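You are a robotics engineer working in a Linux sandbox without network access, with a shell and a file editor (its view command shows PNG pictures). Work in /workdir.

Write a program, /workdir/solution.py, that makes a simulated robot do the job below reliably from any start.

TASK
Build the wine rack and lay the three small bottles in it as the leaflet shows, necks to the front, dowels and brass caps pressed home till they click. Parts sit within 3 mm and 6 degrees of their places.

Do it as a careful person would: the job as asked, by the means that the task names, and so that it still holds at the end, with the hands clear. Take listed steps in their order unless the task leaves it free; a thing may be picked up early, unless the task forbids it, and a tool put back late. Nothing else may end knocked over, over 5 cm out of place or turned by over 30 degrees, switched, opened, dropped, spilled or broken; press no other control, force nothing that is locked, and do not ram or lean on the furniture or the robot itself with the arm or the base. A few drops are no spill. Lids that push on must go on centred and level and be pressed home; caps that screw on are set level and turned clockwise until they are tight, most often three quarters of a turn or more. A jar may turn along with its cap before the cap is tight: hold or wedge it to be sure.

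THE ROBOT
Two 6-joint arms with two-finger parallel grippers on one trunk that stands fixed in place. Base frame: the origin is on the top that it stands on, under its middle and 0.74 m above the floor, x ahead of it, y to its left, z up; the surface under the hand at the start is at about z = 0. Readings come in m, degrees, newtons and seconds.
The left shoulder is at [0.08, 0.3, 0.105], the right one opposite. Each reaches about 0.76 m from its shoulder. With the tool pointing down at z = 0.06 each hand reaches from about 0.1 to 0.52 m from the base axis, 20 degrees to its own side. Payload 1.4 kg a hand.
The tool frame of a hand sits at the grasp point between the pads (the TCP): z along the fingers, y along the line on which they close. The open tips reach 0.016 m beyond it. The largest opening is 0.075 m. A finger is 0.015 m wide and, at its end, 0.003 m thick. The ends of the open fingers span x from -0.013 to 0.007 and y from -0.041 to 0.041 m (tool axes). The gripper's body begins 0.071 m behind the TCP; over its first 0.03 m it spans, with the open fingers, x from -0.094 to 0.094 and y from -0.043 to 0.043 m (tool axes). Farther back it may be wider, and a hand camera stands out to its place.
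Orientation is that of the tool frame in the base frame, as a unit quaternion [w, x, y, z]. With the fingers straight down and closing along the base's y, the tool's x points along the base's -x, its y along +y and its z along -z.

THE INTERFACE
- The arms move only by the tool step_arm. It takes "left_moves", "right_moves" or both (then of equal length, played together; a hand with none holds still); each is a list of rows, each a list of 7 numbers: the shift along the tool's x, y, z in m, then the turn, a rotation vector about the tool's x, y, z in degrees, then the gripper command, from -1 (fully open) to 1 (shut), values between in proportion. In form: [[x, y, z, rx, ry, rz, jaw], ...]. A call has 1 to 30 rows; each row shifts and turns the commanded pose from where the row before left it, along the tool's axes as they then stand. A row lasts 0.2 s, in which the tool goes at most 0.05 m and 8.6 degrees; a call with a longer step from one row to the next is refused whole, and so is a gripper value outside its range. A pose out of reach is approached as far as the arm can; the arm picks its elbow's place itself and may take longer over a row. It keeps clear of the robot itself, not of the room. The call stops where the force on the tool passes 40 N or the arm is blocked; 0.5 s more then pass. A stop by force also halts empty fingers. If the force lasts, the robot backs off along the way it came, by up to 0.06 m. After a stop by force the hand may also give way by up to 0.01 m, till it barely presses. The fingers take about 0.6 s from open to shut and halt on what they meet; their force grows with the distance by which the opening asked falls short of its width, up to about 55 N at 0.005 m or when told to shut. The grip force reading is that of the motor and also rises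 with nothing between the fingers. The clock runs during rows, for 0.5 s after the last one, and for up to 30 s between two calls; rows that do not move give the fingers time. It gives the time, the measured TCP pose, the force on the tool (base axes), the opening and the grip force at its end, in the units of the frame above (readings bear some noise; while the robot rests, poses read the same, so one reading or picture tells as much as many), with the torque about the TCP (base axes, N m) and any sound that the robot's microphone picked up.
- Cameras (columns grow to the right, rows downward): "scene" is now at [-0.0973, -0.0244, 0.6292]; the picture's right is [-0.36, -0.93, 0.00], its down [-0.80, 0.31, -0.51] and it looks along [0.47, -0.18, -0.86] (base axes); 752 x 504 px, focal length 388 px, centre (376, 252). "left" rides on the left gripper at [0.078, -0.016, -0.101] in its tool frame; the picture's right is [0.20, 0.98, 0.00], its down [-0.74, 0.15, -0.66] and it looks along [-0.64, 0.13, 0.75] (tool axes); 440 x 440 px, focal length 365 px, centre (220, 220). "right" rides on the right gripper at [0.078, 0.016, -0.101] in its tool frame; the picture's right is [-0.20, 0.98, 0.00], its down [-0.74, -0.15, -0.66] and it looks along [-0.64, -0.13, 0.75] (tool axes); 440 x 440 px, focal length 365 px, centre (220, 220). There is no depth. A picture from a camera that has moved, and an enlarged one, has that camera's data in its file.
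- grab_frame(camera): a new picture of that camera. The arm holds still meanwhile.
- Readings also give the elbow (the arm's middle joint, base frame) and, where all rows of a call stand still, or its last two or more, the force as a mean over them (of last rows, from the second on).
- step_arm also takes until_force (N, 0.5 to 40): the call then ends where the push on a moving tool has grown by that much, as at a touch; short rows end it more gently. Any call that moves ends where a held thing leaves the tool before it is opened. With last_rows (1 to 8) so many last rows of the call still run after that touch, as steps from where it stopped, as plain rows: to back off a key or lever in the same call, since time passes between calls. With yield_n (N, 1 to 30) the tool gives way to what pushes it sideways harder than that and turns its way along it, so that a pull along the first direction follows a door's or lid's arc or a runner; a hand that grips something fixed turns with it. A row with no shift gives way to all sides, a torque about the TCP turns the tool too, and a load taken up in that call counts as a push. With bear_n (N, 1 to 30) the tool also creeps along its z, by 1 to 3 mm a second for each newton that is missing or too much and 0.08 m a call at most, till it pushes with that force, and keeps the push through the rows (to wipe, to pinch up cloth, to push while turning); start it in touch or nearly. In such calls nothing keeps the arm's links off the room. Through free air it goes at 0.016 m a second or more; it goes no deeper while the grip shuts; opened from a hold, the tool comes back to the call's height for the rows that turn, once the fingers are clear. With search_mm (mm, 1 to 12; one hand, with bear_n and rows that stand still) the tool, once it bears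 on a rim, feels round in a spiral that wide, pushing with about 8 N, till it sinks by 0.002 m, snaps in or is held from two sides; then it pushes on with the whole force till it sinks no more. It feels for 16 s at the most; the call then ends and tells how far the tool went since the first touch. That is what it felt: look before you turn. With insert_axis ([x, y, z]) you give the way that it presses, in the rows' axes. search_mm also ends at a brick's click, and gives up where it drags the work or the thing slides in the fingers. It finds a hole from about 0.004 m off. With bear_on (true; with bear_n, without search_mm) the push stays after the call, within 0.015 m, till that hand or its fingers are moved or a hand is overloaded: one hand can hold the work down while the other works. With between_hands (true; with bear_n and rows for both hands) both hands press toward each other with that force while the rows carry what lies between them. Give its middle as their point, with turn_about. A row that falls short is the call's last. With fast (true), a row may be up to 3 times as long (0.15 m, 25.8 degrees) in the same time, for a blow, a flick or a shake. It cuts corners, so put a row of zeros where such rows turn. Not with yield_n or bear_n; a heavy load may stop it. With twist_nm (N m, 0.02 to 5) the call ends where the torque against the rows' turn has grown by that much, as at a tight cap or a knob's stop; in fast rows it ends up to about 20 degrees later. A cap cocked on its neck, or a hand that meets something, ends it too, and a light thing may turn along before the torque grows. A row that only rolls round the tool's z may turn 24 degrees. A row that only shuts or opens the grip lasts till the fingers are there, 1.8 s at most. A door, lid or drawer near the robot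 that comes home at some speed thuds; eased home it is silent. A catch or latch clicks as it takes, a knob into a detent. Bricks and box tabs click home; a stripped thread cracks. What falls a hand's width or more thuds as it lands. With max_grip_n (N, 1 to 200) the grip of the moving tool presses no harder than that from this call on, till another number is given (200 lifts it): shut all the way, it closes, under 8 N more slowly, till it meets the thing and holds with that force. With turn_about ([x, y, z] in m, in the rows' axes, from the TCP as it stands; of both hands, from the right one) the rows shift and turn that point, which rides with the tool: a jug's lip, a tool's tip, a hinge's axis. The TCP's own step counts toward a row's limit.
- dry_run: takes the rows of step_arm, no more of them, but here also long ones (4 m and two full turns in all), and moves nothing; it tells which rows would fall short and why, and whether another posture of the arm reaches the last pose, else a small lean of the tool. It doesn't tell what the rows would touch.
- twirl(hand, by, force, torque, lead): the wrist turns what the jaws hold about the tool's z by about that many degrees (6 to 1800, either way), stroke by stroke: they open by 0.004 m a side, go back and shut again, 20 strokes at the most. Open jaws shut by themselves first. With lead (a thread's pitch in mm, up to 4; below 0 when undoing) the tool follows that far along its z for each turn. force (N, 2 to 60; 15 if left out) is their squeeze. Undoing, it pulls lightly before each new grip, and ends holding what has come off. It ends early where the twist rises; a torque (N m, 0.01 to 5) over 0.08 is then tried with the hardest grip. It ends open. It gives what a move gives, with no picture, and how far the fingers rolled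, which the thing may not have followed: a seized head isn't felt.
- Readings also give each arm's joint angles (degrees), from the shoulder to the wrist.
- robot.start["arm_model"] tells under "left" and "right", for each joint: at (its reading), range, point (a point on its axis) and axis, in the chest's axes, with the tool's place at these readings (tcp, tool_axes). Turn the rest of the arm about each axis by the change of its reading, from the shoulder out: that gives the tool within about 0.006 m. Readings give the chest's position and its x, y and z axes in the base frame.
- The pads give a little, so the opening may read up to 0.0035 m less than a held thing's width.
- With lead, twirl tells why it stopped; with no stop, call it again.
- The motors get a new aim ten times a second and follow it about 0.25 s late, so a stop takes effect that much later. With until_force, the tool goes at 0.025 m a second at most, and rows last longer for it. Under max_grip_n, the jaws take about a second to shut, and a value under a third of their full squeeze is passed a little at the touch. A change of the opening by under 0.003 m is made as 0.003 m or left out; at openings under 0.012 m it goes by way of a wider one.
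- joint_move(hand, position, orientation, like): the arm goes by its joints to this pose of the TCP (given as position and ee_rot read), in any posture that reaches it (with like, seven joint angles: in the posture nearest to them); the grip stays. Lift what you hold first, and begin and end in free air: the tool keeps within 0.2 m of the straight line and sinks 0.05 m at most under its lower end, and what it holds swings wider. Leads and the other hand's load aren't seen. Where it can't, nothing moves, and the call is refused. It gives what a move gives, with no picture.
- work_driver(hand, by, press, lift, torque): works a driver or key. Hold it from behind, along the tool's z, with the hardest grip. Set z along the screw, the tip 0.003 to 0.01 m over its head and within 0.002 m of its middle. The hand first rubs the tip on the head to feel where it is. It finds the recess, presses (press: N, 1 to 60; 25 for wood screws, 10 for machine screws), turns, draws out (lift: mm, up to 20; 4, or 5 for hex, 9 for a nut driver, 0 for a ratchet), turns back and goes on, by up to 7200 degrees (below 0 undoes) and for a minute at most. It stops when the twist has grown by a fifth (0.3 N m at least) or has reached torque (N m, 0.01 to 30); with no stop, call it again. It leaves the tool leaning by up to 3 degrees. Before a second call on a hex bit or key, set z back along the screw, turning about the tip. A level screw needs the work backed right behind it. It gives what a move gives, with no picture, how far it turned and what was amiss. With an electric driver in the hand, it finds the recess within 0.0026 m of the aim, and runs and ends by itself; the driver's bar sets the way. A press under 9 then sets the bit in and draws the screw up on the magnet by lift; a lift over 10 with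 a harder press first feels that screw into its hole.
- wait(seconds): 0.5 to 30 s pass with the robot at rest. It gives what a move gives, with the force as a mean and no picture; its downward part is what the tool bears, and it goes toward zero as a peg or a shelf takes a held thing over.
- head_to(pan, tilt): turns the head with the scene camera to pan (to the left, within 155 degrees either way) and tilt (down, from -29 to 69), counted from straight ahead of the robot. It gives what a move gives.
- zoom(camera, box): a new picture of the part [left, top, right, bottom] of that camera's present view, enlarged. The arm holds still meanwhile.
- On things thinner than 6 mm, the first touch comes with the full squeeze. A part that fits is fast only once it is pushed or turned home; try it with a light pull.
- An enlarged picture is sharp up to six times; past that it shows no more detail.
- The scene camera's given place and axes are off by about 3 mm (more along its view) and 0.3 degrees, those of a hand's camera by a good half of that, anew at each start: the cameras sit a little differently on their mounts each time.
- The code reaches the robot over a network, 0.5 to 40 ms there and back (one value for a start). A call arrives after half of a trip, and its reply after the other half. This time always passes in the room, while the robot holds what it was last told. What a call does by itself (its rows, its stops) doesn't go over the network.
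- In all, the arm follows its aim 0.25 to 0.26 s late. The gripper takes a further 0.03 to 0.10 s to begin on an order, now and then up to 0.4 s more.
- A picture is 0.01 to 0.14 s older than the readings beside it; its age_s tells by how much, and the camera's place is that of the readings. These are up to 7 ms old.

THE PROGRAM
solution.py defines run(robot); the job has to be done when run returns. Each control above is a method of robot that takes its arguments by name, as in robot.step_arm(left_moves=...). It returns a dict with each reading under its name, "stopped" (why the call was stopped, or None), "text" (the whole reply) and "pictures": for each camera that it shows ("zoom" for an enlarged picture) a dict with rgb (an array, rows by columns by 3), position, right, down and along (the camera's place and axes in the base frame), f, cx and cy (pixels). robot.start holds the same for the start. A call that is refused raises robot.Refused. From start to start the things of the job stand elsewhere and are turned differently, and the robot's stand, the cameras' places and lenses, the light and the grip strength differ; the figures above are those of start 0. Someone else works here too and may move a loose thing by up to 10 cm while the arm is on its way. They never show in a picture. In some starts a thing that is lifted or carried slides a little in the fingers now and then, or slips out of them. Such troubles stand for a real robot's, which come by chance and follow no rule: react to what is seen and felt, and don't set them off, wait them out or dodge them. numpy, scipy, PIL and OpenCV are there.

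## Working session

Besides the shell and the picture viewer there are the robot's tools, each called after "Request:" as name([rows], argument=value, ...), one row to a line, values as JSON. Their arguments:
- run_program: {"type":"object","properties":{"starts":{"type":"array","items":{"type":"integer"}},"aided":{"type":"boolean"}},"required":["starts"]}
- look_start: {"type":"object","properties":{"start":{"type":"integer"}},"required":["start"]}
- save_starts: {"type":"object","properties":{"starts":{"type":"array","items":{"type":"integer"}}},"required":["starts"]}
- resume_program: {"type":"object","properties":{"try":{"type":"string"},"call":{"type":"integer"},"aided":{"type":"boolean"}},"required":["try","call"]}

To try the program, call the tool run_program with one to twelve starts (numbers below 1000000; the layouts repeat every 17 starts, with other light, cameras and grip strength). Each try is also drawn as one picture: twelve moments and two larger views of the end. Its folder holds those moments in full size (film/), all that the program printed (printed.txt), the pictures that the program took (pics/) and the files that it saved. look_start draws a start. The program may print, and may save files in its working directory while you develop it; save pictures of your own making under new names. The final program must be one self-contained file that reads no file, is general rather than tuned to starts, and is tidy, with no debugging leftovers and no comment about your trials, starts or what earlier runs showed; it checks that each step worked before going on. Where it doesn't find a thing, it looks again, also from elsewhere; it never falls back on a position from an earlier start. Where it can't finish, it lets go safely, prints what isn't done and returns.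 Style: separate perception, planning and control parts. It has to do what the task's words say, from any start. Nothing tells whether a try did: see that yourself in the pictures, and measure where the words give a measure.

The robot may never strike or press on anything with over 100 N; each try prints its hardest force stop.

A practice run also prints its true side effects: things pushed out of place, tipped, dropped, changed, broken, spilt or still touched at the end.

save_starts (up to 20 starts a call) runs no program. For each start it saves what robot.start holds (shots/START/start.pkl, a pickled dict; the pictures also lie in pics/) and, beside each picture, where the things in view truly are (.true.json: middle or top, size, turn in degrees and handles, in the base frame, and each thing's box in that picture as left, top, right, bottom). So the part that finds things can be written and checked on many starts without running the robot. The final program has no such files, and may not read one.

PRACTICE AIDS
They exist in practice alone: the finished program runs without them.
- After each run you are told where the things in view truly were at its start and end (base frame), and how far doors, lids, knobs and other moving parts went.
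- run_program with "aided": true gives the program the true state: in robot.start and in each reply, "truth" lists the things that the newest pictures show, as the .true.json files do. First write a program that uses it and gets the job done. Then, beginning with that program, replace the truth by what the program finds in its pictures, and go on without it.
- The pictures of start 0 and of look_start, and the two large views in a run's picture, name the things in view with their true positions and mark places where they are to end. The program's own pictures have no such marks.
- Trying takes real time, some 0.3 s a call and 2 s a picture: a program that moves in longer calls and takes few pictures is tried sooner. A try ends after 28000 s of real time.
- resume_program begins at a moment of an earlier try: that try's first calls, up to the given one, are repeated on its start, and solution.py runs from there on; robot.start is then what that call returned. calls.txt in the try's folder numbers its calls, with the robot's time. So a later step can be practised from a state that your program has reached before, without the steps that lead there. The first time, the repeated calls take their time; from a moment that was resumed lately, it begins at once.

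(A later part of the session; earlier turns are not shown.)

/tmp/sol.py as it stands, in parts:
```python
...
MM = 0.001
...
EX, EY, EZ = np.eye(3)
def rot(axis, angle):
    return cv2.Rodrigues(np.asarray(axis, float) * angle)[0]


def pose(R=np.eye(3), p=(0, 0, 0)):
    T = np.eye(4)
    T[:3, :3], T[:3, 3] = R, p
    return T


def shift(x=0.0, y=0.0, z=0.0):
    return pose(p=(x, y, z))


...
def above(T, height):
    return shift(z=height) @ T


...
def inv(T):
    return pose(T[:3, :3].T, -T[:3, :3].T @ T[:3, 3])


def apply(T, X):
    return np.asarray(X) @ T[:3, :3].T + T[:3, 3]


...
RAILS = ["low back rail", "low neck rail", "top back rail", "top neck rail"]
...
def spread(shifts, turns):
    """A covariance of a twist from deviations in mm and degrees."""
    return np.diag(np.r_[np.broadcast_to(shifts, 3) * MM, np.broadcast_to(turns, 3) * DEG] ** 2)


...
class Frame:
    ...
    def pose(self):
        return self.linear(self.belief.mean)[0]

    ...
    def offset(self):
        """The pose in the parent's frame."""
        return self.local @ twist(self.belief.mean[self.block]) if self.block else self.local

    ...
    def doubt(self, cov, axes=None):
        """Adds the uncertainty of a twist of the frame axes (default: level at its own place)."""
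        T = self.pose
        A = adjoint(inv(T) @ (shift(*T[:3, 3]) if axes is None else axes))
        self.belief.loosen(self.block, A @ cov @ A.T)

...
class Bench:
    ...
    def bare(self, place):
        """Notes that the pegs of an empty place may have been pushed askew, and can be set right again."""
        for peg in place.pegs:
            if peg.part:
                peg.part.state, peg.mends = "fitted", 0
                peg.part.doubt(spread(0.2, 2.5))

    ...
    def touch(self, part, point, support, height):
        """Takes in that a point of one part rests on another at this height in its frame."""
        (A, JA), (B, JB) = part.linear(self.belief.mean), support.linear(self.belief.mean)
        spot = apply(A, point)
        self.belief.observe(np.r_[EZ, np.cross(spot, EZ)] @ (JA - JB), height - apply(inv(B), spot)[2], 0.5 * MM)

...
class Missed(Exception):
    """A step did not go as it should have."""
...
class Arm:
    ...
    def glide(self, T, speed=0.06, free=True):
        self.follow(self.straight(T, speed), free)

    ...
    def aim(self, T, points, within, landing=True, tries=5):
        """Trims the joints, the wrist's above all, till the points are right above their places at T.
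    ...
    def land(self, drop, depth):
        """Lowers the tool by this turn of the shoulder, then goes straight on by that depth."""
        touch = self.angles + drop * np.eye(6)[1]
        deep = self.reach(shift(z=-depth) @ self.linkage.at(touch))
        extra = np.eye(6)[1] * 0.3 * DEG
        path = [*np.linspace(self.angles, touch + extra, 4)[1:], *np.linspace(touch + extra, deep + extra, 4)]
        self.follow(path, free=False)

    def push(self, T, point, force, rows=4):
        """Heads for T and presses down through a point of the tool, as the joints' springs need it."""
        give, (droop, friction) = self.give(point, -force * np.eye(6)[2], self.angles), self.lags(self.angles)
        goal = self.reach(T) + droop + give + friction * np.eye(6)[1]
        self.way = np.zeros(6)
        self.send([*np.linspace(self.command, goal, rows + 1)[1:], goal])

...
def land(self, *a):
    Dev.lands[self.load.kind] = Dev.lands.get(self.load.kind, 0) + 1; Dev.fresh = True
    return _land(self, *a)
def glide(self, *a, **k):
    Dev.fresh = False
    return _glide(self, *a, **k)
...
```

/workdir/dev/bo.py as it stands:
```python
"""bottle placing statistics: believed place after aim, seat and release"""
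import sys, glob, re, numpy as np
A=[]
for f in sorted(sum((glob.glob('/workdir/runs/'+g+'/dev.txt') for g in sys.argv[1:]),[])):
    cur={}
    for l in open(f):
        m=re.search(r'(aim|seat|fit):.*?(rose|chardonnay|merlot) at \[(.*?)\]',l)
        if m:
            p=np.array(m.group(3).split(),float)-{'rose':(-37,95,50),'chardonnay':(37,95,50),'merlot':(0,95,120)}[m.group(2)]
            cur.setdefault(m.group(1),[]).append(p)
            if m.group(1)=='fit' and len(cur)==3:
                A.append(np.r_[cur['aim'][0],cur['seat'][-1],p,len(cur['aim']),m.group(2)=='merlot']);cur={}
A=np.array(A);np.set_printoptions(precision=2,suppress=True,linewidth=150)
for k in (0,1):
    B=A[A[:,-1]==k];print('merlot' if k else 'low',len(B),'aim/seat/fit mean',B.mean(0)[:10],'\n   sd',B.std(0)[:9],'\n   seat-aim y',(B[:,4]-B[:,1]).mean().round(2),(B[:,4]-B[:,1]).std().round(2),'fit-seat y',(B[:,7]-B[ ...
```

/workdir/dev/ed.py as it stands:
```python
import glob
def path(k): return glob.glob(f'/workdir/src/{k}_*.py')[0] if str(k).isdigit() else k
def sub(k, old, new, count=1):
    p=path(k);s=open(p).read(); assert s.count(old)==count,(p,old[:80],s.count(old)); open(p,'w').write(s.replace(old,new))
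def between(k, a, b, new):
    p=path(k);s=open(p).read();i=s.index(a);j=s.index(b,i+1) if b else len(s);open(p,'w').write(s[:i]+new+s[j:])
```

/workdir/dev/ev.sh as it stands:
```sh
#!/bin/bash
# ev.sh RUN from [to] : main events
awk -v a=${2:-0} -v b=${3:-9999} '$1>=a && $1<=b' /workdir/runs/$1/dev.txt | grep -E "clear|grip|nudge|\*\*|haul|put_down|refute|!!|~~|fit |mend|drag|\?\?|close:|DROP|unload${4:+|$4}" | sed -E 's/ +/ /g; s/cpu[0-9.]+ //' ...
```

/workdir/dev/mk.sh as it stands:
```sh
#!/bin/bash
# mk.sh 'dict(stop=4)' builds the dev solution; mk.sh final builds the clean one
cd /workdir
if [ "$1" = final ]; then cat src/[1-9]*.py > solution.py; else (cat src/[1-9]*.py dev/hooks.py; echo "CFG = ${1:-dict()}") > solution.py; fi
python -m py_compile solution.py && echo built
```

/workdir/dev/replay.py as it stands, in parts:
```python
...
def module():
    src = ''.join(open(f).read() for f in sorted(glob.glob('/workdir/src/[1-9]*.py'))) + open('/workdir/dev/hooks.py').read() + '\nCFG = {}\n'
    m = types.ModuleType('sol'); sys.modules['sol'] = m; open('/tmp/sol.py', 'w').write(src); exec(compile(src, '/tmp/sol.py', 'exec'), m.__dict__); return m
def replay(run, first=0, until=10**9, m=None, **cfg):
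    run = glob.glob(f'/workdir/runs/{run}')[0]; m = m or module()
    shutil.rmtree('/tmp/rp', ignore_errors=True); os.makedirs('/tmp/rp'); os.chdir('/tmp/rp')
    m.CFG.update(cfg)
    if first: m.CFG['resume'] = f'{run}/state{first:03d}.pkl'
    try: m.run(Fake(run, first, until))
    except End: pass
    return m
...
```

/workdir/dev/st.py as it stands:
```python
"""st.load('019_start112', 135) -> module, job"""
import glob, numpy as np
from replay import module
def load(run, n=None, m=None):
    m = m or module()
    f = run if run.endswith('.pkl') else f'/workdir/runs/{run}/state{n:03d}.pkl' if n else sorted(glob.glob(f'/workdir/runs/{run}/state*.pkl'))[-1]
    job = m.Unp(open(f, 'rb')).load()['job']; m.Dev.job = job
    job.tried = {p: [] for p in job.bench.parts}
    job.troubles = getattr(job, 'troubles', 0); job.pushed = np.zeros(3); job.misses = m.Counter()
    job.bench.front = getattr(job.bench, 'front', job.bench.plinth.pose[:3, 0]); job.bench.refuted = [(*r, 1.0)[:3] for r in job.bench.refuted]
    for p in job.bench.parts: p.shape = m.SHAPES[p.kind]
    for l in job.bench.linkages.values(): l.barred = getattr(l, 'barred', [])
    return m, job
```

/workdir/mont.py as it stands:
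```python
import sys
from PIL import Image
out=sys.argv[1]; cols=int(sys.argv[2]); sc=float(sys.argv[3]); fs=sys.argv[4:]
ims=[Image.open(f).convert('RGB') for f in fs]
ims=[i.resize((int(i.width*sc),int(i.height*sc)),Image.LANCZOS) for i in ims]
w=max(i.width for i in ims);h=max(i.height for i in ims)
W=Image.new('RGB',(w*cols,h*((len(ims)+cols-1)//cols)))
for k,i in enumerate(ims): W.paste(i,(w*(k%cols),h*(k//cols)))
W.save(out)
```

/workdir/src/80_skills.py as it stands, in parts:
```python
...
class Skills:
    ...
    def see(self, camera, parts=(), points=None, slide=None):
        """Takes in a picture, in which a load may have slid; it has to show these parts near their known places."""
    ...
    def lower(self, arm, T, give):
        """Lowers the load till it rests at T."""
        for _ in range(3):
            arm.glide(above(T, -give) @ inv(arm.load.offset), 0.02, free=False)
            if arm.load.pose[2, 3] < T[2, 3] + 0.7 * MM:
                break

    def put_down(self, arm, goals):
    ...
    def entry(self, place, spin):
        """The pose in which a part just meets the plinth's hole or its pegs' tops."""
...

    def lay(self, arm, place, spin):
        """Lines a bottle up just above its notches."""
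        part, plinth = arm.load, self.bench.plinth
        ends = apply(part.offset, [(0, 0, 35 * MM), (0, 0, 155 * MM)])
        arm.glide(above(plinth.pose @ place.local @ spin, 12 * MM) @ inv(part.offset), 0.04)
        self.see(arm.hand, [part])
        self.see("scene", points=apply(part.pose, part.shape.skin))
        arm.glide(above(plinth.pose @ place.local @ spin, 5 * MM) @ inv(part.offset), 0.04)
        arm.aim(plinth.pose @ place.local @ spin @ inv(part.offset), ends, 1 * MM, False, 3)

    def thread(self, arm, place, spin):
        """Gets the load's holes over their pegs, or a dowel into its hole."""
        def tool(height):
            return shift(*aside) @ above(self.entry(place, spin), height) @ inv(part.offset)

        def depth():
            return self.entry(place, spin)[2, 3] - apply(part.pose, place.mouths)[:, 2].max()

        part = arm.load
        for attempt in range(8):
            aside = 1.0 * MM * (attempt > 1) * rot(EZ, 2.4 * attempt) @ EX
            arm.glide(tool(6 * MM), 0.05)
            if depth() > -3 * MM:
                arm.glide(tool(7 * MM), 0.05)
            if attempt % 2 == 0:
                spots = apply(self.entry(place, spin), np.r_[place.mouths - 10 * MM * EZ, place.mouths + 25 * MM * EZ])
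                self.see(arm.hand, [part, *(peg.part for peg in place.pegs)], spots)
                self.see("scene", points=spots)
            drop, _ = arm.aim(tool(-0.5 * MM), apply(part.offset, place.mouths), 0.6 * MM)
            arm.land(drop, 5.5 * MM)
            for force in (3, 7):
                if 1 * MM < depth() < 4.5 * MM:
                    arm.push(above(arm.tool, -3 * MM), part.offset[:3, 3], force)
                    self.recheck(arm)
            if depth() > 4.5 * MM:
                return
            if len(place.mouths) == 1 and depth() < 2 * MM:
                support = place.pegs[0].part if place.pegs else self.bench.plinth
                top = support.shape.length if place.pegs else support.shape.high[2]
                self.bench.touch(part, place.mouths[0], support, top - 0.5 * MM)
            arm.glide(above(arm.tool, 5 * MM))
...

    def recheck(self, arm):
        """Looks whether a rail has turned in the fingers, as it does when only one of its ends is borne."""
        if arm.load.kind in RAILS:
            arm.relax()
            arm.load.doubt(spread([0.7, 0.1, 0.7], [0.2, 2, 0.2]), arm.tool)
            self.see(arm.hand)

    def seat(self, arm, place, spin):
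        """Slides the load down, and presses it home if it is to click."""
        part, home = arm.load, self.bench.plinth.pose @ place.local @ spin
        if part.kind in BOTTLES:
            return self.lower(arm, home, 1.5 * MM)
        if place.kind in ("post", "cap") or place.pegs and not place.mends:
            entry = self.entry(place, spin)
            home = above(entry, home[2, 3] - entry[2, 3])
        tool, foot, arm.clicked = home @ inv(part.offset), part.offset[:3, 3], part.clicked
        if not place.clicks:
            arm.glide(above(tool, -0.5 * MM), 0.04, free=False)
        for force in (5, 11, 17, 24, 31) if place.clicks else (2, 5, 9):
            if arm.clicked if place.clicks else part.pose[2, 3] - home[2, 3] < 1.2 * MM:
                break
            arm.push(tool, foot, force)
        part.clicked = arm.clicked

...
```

```bash
cd /workdir; sed -n 346,440p runs/037_start594/dev.txt | sed -E 's/ +/ /g' | cut -c1-190; ls runs/037_start594/v5[0-9]*.jpg | tr '\n' ' '; python mont.py pics/a.png 3 1.3 runs/037_start594/v513.jpg runs/037_start594/v514.jpg runs/037_start594/v528.jpg
```

```text
528 639s free_hands
530 643s == advance 6 cpu 94 
530 643s ?? flaw is not fully down low_neck at [ 0. -60. 30.9] ax [-1.5 -0.7] yaw -0.0 
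530 643s survey
547 653s look scene f1000 n23 cpu2.6 low_neck 0.21|dowel1 0.11|dowel2 0.13
548 665s survey: lost ['dowel'] 
548 665s clear low_neck[ 247 -155 32]
548 665s grip low_neck[ 247 -155 32] hold(right lean 10 x 0 z 19 slack 9 cost 0.2 head 87 roll 0)
551 672s look right f364 n10 cpu0.2 leaflet 0.25|parts_board 0.26|plinth 0.15|low_back 0.07|low_neck 0.11|top_neck 0.28|post1 0.11|dowel0 0.04
551 672s ~~ refit low_neck loose 0.76 [-9.2 11.8 13.3] [ 0.2 -4.8 2.6]
555 678s close: F [0.8 0.3 1.1] gap 23.2 tool [ 237.5 -144. 48.6]
558 680s ~~ refit low_neck held 0.69 [ 0.2 -1.2 0.8] [ 0.1 -10.9 0.1]
558 680s look right f364 n9 cpu0.2 plinth 0.02|low_back 0.46|low_neck 0.70 d[-0.7 -0.2 -0.6]|dowel0 0.35
558 680s inhand [ 5.3 0.1 17.2] lean -0.6 roll -0.1 
558 680s put_down right 
560 688s !! heard: pop
562 689s ~~ refit low_neck held 0.66 [-0.1 2.4 -6.6] [-0.1 -5.6 -0. ]
562 689s look right f364 n5 cpu0.1 bottle_board 0.71|low_neck 0.68|cap3 0.89
562 689s inhand [ 9.9 0.2 23. ] lean -6.3 roll 0.1 
565 691s ~~ refit low_neck held 0.79 [-0. -3.5 2.6] [ 0. -4.6 0.1]
565 691s look right f364 n5 cpu0.0 bottle_board 0.83|low_neck 0.80 d[-0.5 -0.8 0.5]|cap3 0.90
565 691s inhand [ 8. 0.1 19.5] lean -11.0 roll 0.1 
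568 693s look right f364 n5 cpu0.1 bottle_board 0.88|low_neck 0.81|cap3 0.89
568 693s inhand [ 8. 0.1 19.3] lean -11.1 roll 0.0 
576 703s look right f364 n5 cpu0.1 bottle_board 0.83|low_neck 0.79 d[-0.1 0.9 0. ]|cap3 0.87
576 703s == advance 3 cpu 106 
576 703s survey
593 712s look scene f1000 n22 cpu1.0 plinth 0.83 d[-5.8 -7.5 0. ]|low_back 0.88 d[-6. -8.1 0. ]|dowel0 0.81 d[-4.8 -8.1 0. ]|dowel1 0.52|dowel3 0.82 d[-6.8 -8.1 -0. ]
594 719s survey: lost [] 
594 719s == advance 4 cpu 109 
594 719s ?? flaw did not click dowel2 at [-95.1 -60.5 9.4] ax [ 0.1 -1.7] 
594 719s mend place(dowel -95 -60) hold(right lean 14 x 0 z 37 slack 9 cost 0.0 head 60 roll -1)
594 719s grip dowel2[230 -58 33] hold(right lean 14 x 0 z 37 slack 9 cost 0.0 head 60 roll -1)
598 725s look right f364 n12 cpu0.1 dowel2 0.59 d[ 1. -1.5 -0.3]
601 729s close: F [-0.8 1.7 5.4] gap 10.4 tool [230.6 -58.8 46. ]
602 729s ~~ refit dowel2 fitted 0.75 [-0.2 -0.2 -4.9] [ 0.1 2.8 -0. ]
602 729s look right f364 n9 cpu0.1 
602 729s inhand [-1.3 -0. 42.2] lean 18.2 roll -0.1 
604 730s ~~ refit dowel2 fitted 0.74 [0. 0. 0.] [0. 0. 0.]
604 730s look right f364 n9 cpu0.1 
604 730s inhand [-1.7 0.1 42.5] lean 18.3 roll -0.1 
604 730s true_up: F [3.1 6.7 2.3] gap 10.4 dowel2 at [-94.9 -59.9 3.6] ax [-0.1 -0. ] 
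605 732s push: 5 F [-1.3 -3.1 4.8] gap 10.4 dowel2 at [-94.4 -60.2 3.3] ax [-0.2 0. ] 
606 734s push: 11 F [-1.7 -2.3 9.5] gap 10.4 dowel2 at [-93.8 -60.7 2.8] ax [-0.4 0.2] 
607 735s push: 17 F [-1. -1.8 16.6] gap 10.4 dowel2 at [-93.3 -60.9 2.2] ax [-0.5 0.2] 
608 737s push: 24 F [-0.3 -0.9 20.7] gap 10.4 dowel2 at [-91.7 -61.4 -1. ] ax [-1.1 0.5] 
609 738s push: 31 F [-1.1 -1.1 26.5] gap 10.4 dowel2 at [-89.6 -62.9 -4.3] ax [-1.7 1. ] 
609 738s seat: F [-1.1 -1.1 26.5] gap 10.4 dowel2 at [-89.6 -62.9 -4.3] ax [-1.7 1. ] 
613 742s look right f364 n12 cpu0.2 
613 742s == advance 4 cpu 110 
613 742s ?? flaw did not click dowel2 at [-94.6 -59.9 3.7] ax [-0.6 0.1] 
613 742s mend place(dowel -95 -60) hold(right lean 14 x 0 z 37 slack 9 cost 0.0 head 60 roll 0)
613 742s grip dowel2[232 -58 28] hold(right lean 14 x 0 z 37 slack 9 cost 0.0 head 60 roll 0)
616 744s look right f364 n11 cpu0.1 
619 748s close: F [-0.3 -2.7 4. ] gap 10.4 tool [231.5 -57.3 40. ]
620 748s ~~ refit dowel2 fitted 0.63 [0. 0. 0.] [0. 0. 0.]
620 748s look right f364 n7 cpu0.1 
620 748s inhand [ 0.7 0. 36.7] lean 15.3 roll 0.0 
622 750s ~~ refit dowel2 fitted 0.72 [0. 0. 0.] [0. 0. 0.]
622 750s look right f364 n7 cpu0.1 
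622 750s inhand [ 0.7 -0. 36.7] lean 15.5 roll 0.1 
622 750s true_up: F [3.7 7. 1.5] gap 10.4 dowel2 at [-95. -59.9 3.6] ax [-0.4 -0.2] 
623 751s push: 5 F [-0.3 -0.7 6.3] gap 10.4 dowel2 at [-94.6 -60.2 3.3] ax [-0.4 -0.2] 
624 753s push: 11 F [-2.3 -1.4 12.2] gap 10.4 dowel2 at [-94.5 -60.3 2.9] ax [-0.5 -0.1] 
625 754s push: 17 F [-1. -1.7 16.6] gap 10.4 dowel2 at [-94. -60.6 2.3] ax [-0.7 -0. ] 
626 756s push: 24 F [-0.4 0. 21.5] gap 10.4 dowel2 at [-92.8 -61.2 0.3] ax [-1. 0.2] 
627 758s push: 31 F [-0.3 -0.5 27.7] gap 10.4 dowel2 at [-91. -62.3 -2.8] ax [-1.6 0.6] 
627 758s seat: F [-0.3 -0.5 27.7] gap 10.4 dowel2 at [-91. -62.3 -2.8] ax [-1.6 0.6] 
631 762s look right f364 n11 cpu0.2 
631 762s == advance 4 cpu 112 
631 762s inspect dowel1[ 406 -390 15]
635 766s look right f364 n8 cpu0.2 dowel1 0.39 d[ 0.5 -5.1 1.5]
636 766s look scene f1772 n9 cpu0.1 dowel1 0.39 d[ 1. -0.4 -1.5]
636 766s refute dowel1[ 407 -396 15]
636 766s ** the dowel is not where it was
636 766s free_hands
638 769s == advance 4 cpu 112 
638 769s survey
655 777s look scene f1000 n22 cpu1.2 
656 784s survey: lost [] 
656 784s inspect dowel1[ 230 -261 40]
661 796s look left f364 n11 cpu0.3 bottle_board 0.59|rose 0.45|chardonnay 0.60|merlot 0.55
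667 810s look right f364 n7 cpu0.2 dowel1 0.50 d[-0.6 0.2 2.2]
668 810s look scene f1772 n5 cpu0.1 bottle_board 0.52|plinth 0.93|merlot 0.95|low_back 0.88|dowel1 0.74 d[ 0.3 -0.2 -0.8]
668 810s inspect: dowel1[ 230 -261 40] 
668 810s grip dowel1[ 230 -261 40] hold(right lean 0 x 0 z 37 slack 9 cost 1.3 head 60 roll 1)
671 816s look right f364 n11 cpu0.2 dowel1 0.04
671 816s ~~ refit dowel1 loose 0.04 [0. 0. 0.] [0. 0. 0.]
671 816s refute dowel1[ 230 -261 40]
671 816s ** the dowel is not where it was
671 816s free_hands
673 819s == advance 4 cpu 122 
673 819s survey
690 828s look scene f1000 n22 cpu1.2 
692 837s survey: lost [] 
runs/037_start594/v504.jpg runs/037_start594/v507.jpg runs/037_start594/v510.jpg runs/037_start594/v513.jpg runs/037_start594/v514.jpg runs/037_start594/v528.jpg runs/037_start594/v547.jpg runs/037_start594/v551.jpg runs/037_start594/v558.jpg runs/037_start594/v562.jpg runs/037_start594/v565.jpg runs/037_start594/v568.jpg runs/037_start594/v576.jpg runs/037_start594/v593.jpg runs/037_start594/v598.jpg 
```

View /workdir/pics/a.png

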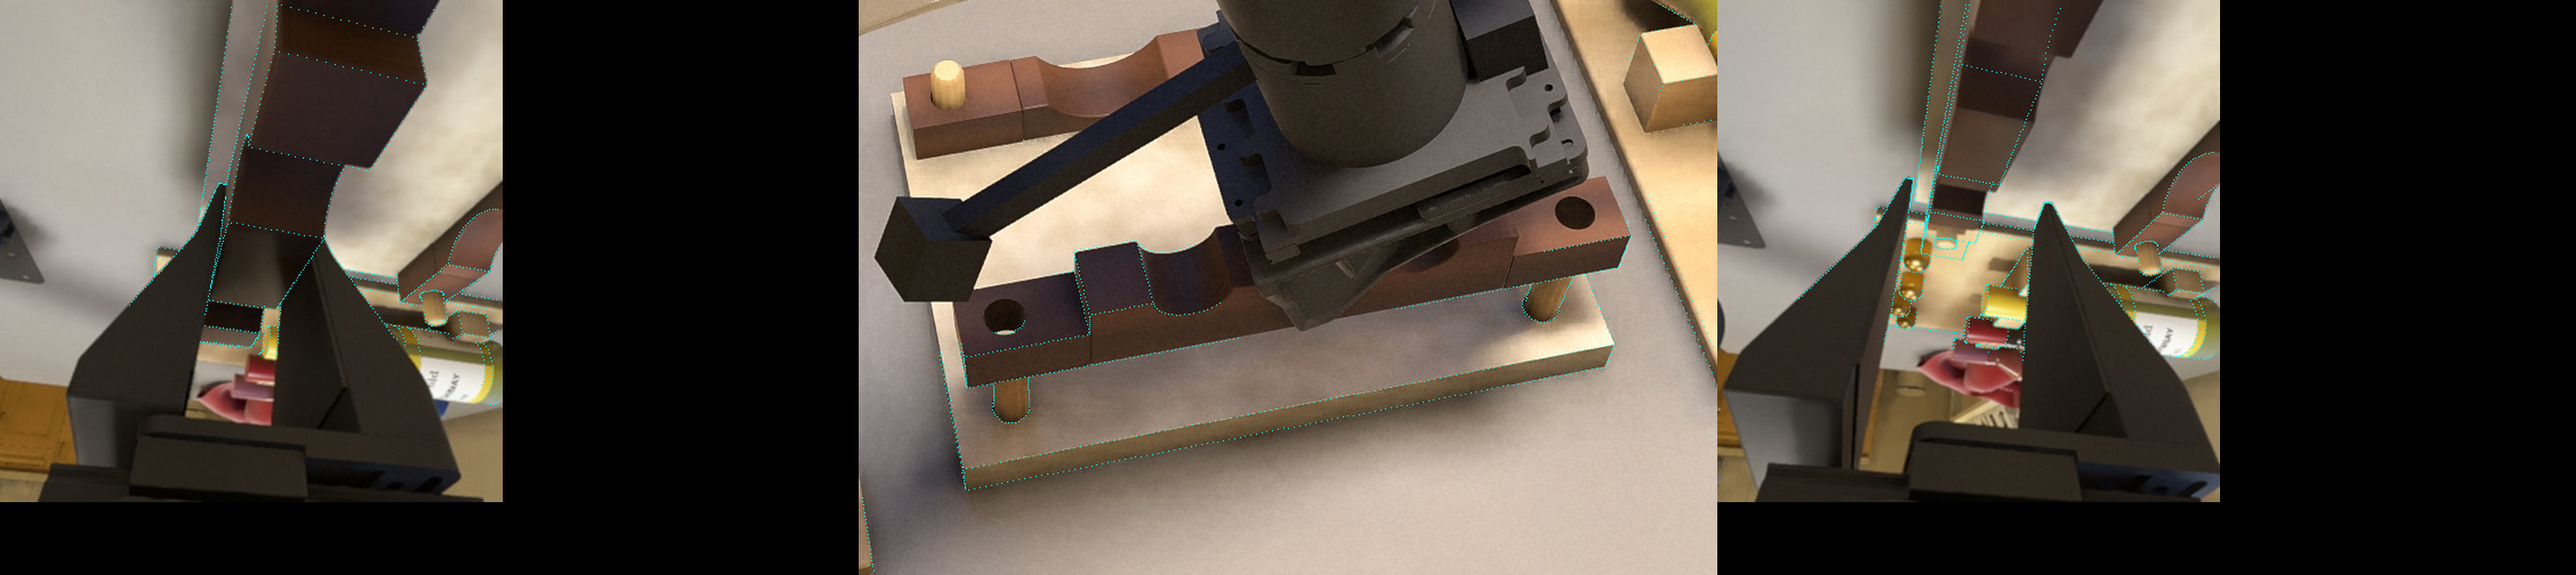

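```bash
cd /workdir; dev/ev.sh 037_start593 253 445 "land:|thread|advance|aim:" | cut -c1-150 | head -50; cd dev; python - <<'EOF'
import st, replay, numpy as np, glob, re
m=replay.module()
for n in sorted(int(re.findall(r'(\d+)\.pkl',f)[0]) for f in glob.glob('/workdir/runs/037_start593/state*.pkl')):
    if not 150<n<520: continue
    _,job=st.load('037_start593',n,m);b=job.bench
    print(n,[((m.apply(m.inv(b.plinth.pose)@p.part.pose,[0,0,.048])-p.local[:3,3])[:2]*1e3).round(1).tolist() for p in b.steps[0] if p.part])
EOF
```

```text
253 354s thread left place(low neck rail 0 -60) 
262 362s aim: off 1.1 F [ 0. -1.1 -4.1] gap 23.6 low_neck at [ 0.4 -62.1 60.9] ax [0.2 0.5] yaw -1.2 
263 364s land: F [ 6.2 -13.2 6.5] gap 23.6 low_neck at [ 2.8 -60.3 51.7] ax [0.2 0.7] yaw -1.1 
279 380s aim: off 1.0 F [-0.6 1.1 -4.5] gap 23.6 low_neck at [ 1.9 -62.6 65.2] ax [-0.7 -0.3] yaw -1.4 
280 382s land: F [ 6.2 -13.6 7. ] gap 23.6 low_neck at [ 2.9 -62. 52.3] ax [-0.1 -0.2] yaw -1.4 
296 396s aim: off 0.7 F [-2.4 2.1 -2. ] gap 23.6 low_neck at [ 2. -60.7 56.9] ax [-0.3 0.7] yaw -0.4 
297 398s land: F [ 6.2 -13.3 6.9] gap 23.6 low_neck at [ 1.5 -60.3 51.6] ax [-0.2 0.6] yaw -0.3 
306 406s aim: off 1.2 F [ 5.3 -11.2 0.8] gap 23.6 low_neck at [ 0.1 -61. 53.4] ax [-0. 0.4] yaw -0.3 
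307 408s land: F [ 4. -8.8 11.4] gap 23.6 low_neck at [ 1.4 -60.7 51. ] ax [-0.1 0.2] yaw -0.4 
321 420s aim: off 1.4 F [ 1.8 -6.2 -0.9] gap 23.6 low_neck at [ 2. -60.5 64.2] ax [-0.4 0.2] yaw -0.5 
322 422s land: F [ 5.2 -13.5 5.7] gap 23.6 low_neck at [ 2.3 -60.6 51.6] ax [0.2 0.8] yaw -0.7 
329 429s aim: off 1.1 F [ 0. -0.5 -3.8] gap 23.6 low_neck at [ 1.9 -60.1 60. ] ax [-0.1 -0.2] yaw -0.4 
330 431s land: F [ 7.8 -13.4 5.9] gap 23.6 low_neck at [ 4.2 -59.7 51.4] ax [ 0.1 -0.3] yaw -0.7 
339 438s aim: off 0.5 F [ 3.5 -9.2 -0.1] gap 23.6 low_neck at [ -1.1 -60.6 58.2] ax [-0.7 0.5] yaw -0.4 
340 440s land: F [ 2.5 -6.9 8.4] gap 23.6 low_neck at [ 2.8 -60.8 48.6] ax [-1. 0.9] yaw -0.7 
352 452s aim: off 1.4 F [-5.1 12.2 -4.2] gap 23.6 low_neck at [ 0.6 -61.4 60. ] ax [-0.2 0.2] yaw -0.2 
353 454s land: F [ 6.3 -12.2 5.1] gap 23.6 low_neck at [ 2.9 -60.8 50.8] ax [-0.4 0.2] yaw -0.2 
356 456s ** the low neck rail does not go in
358 460s put_down left 
367 472s == advance 5 cpu 67 
385 487s mend place(dowel -95 -60) hold(right lean 14 x 0 z 37 slack 9 cost 0.0 head 59 roll 0)
385 487s grip dowel2[232 -56 28] hold(right lean 14 x 0 z 37 slack 9 cost 0.0 head 59 roll 0)
392 497s close: F [1.3 1. 6.3] gap 10.5 tool [231.7 -55.7 41.7]
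393 497s ~~ refit dowel2 fitted 0.75 [0. 0. 0.] [0. 0. 0.]
395 499s ~~ refit dowel2 fitted 0.76 [0. 0. 0.] [0. 0. 0.]
402 506s == advance 5 cpu 71 
402 506s ?? flaw is not square dowel3 at [ 94.7 -60.1 3.9] ax [4.6 1. ] 
402 506s mend place(dowel 95 -60) hold(right lean 14 x 0 z 37 slack 9 cost 0.4 head -16 roll 4)
402 506s grip dowel3[ 238 -247 28] hold(right lean 14 x 0 z 37 slack 9 cost 0.4 head -16 roll 4)
408 515s close: F [ 0.9 -2.2 5. ] gap 10.6 tool [ 237.9 -247.7 41.3]
409 515s ~~ refit dowel3 fitted 0.72 [0. 0. 0.] [0. 0. 0.]
411 517s ~~ refit dowel3 fitted 0.71 [0. 0. 0.] [0. 0. 0.]
415 521s == advance 5 cpu 72 
415 521s grip low_neck[360 291 16] hold(left lean 29 x 0 z 19 slack 9 cost 1.1 head 0 roll 0)
423 533s close: F [-0.7 -1.8 5.3] gap 23.6 tool [359.5 292.1 18.6]
425 535s fit left place(low neck rail 0 -60)
428 540s thread left place(low neck rail 0 -60) 
434 545s aim: off 0.4 F [0.1 1.6 0.9] gap 23.6 low_neck at [ 0.7 -60.3 54.6] ax [-0.1 0.1] yaw 0.0 
435 547s land: F [ 1.9 -3.9 8.3] gap 23.6 low_neck at [ 4.4 -59.7 50.3] ax [-0.7 -0. ] yaw -0.4 
444 555s aim: off 1.6 F [-1.3 1.7 -4.4] gap 23.6 low_neck at [ 2. -58.5 59.6] ax [-0.4 0.4] yaw 0.1 
445 557s land: F [ 0.8 -1.1 7.7] gap 23.6 low_neck at [ 2.7 -57. 51.1] ax [0.2 0.4] yaw 0.4 
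165 [[0.0, -0.2], [0.2, 0.7], [0.1, -0.2]]
192 [[-0.0, -0.2], [0.3, 0.5], [0.1, -0.2], [0.4, -0.1]]
217 [[-0.2, -0.5], [0.4, 0.4], [0.1, -0.2], [0.4, -0.1]]
239 [[-0.7, 0.2], [-0.2, -0.4], [-0.1, -0.5], [0.3, -0.2]]
367 [[-0.6, 0.2], [-0.7, -0.1], [-2.1, -0.2], [1.4, -1.1]]
402 [[-0.6, 0.1], [-0.6, 0.0], [0.9, -0.3], [3.5, 0.8]]
415 [[-0.6, 0.1], [-0.6, -0.0], [0.9, -0.3], [-0.1, -0.2]]
468 [[-0.5, 0.2], [-0.8, -0.0], [2.5, -0.9], [1.6, -0.5]]
492 [[-0.6, 0.1], [-0.3, 0.1], [2.4, -0.9], [0.6, -0.4]]
512 [[-0.5, 0.1], [-0.4, 0.2], [2.4, -0.9], [0.6, -0.3]]
```

```bash
cd /workdir/dev; cat > e_tmp.py <<'EOF'
from ed import *
between(80, '    def lay(self, arm, place, spin):', '    def recheck(self, arm):', '''    def lay(self, arm, place, spin):
        """Holds a bottle over its notches, and looks how it lies to them."""
        part = arm.load
        arm.glide(above(self.bench.plinth.pose @ place.local @ spin, 12 * MM) @ inv(part.offset), 0.04)
        self.see(arm.hand, [part])
        self.see("scene", points=apply(part.pose, part.shape.skin))

    def bed(self, arm, home):
        """Lowers a bottle into its notches, and anew if it comes to rest too far along them."""
        part = arm.load
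        tool, ends = home @ inv(part.offset), apply(part.offset, [(0, 0, 35 * MM), (0, 0, 155 * MM)])
        for _ in range(4):
            arm.glide(above(tool, 5 * MM), 0.04)
            arm.land(arm.aim(tool, ends, 0.8 * MM)[0], 0.5 * MM)
            self.lower(arm, home, 1.5 * MM)
            if abs((inv(home) @ part.pose)[2, 3]) < 1.2 * MM:
                break

    def thread(self, arm, place, spin):
        """Gets the load's holes over their pegs, or a dowel into its hole."""
        def tool(height):
            return shift(*aside) @ above(self.entry(place, spin), height) @ inv(part.offset)

        def depth():
            return self.entry(place, spin)[2, 3] - apply(part.pose, place.mouths)[:, 2].max()

        def look():
            spots = apply(self.entry(place, spin), np.r_[place.mouths - 10 * MM * EZ, place.mouths + 25 * MM * EZ])
            self.see(arm.hand, [part, *(peg.part for peg in place.pegs)], spots)
            self.see("scene", points=spots)

        part = arm.load
        for attempt in range(8):
            aside = 1.0 * MM * (attempt > 1) * rot(EZ, 2.4 * attempt) @ EX
            arm.glide(tool(6 * MM), 0.05)
            if depth() > -3 * MM:
                arm.glide(tool(7 * MM), 0.05)
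            if attempt in (2, 5) and part.kind in RAILS:
                across = part.pose[:3, 1] * (1, 1, 0)
                behind = np.sign(across @ (part.middle - self.bench.cameras["scene"].pose[:3, 3]))
                arm.glide(shift(*20 * MM * behind * across) @ tool(9 * MM), 0.05)
                look()
                arm.glide(tool(8 * MM), 0.05)
            if attempt % 2 == 0:
                look()
            drop, _ = arm.aim(tool(-0.5 * MM), apply(part.offset, place.mouths), 0.6 * MM)
            arm.land(drop, 5.5 * MM)
            self.recheck(arm)
            for force in (3, 7):
                if 1 * MM < depth() < 4.5 * MM:
                    arm.push(above(arm.tool, -3 * MM), part.offset[:3, 3], force)
                    self.recheck(arm)
            if depth() > 4.5 * MM:
                return
            if len(place.mouths) == 1 and depth() < 2 * MM:
                support = place.pegs[0].part if place.pegs else self.bench.plinth
                top = support.shape.length if place.pegs else support.shape.high[2]
                self.bench.touch(part, place.mouths[0], support, top - 0.5 * MM)
            arm.glide(above(arm.tool, 5 * MM))
            for peg in place.pegs:
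                peg.part.doubt(spread(0.05, 1))
        self.bench.bare(place)
        raise Missed(f"the {part.kind} does not go in")

''')
sub(80, '''            return self.lower(arm, home, 1.5 * MM)
''', '''            return self.bed(arm, home)
''')
sub(80, '''            arm.glide(above(T, -give) @ inv(arm.load.offset), 0.02, free=False)
            if arm.load.pose[2, 3] < T[2, 3] + 0.7 * MM:
                break
''', '''            if arm.load.pose[2, 3] > T[2, 3] + 0.7 * MM:
                arm.glide(above(T, -give) @ inv(arm.load.offset), 0.02, free=False)
''')
EOF
python e_tmp.py; rm e_tmp.py; cd ..; grep -n "def put_down" -A14 src/80_skills.py; grep -n "def true_up" -A8 src/80_skills.py
```

```text
169:    def put_down(self, arm, goals):
170-        """Sets the load down at one of these poses."""
171-        part, hold = arm.load, self.bring(arm, goals, 0)
172-        arm.glide(above(hold.pose, 5 * MM) @ inv(part.offset))
173-        self.lower(arm, hold.pose, 0.8 * MM)
174-        self.release(arm, hold.opening)
175-        tipped = abs(arm.tool[2, 1]) > 0.5
176-        self.bench.set_down(part, hold.pose, shifts=5 if tipped else 2)
177-        if tipped:
178-            arm.glide(arm.tool @ shift(z=-30 * MM), 0.04, free=False)
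179-        self.rise(arm)
180-        self.see(arm.hand, [part])
181-
182-    def unload(self, arm):
183-        """Lowers the load onto whatever is below it, and lets it go there."""
242:    def true_up(self, arm, place):
243-        """Moves a part that is in its place within its play, till it is square."""
244-        for _ in range(2):
245-            self.see(arm.hand, [place.part])
246-            home = self.bench.plinth.pose @ place.local @ self.spin(place)
247-            home[2, 3] = place.part.pose[2, 3] + 2 * MM * (place.kind in BOTTLES)
248-            arm.arrive(home @ inv(place.part.offset), 0.6 * MM, False)
249-
250-    def lay(self, arm, place, spin):
```

```bash
cd /workdir/dev; cat > e_tmp.py <<'EOF'
from ed import *
sub(80, '''            if attempt in (2, 5) and part.kind in RAILS:
''', '''            if attempt in (2, 4, 6) and part.kind in RAILS:
''')
sub(80, '''        """Gets the load's holes over their pegs, or a dowel into its hole."""
''', '''        """Gets the load's holes over their pegs, or a dowel into its hole.

        A rail hides its pegs' tops; when it keeps missing them, it is held aside for a look.
        """
''')
EOF
python e_tmp.py; rm e_tmp.py; cd ..; awk 'length>120' src/*; dev/mk.sh "dict(skew=2)"
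```

```text
built
```

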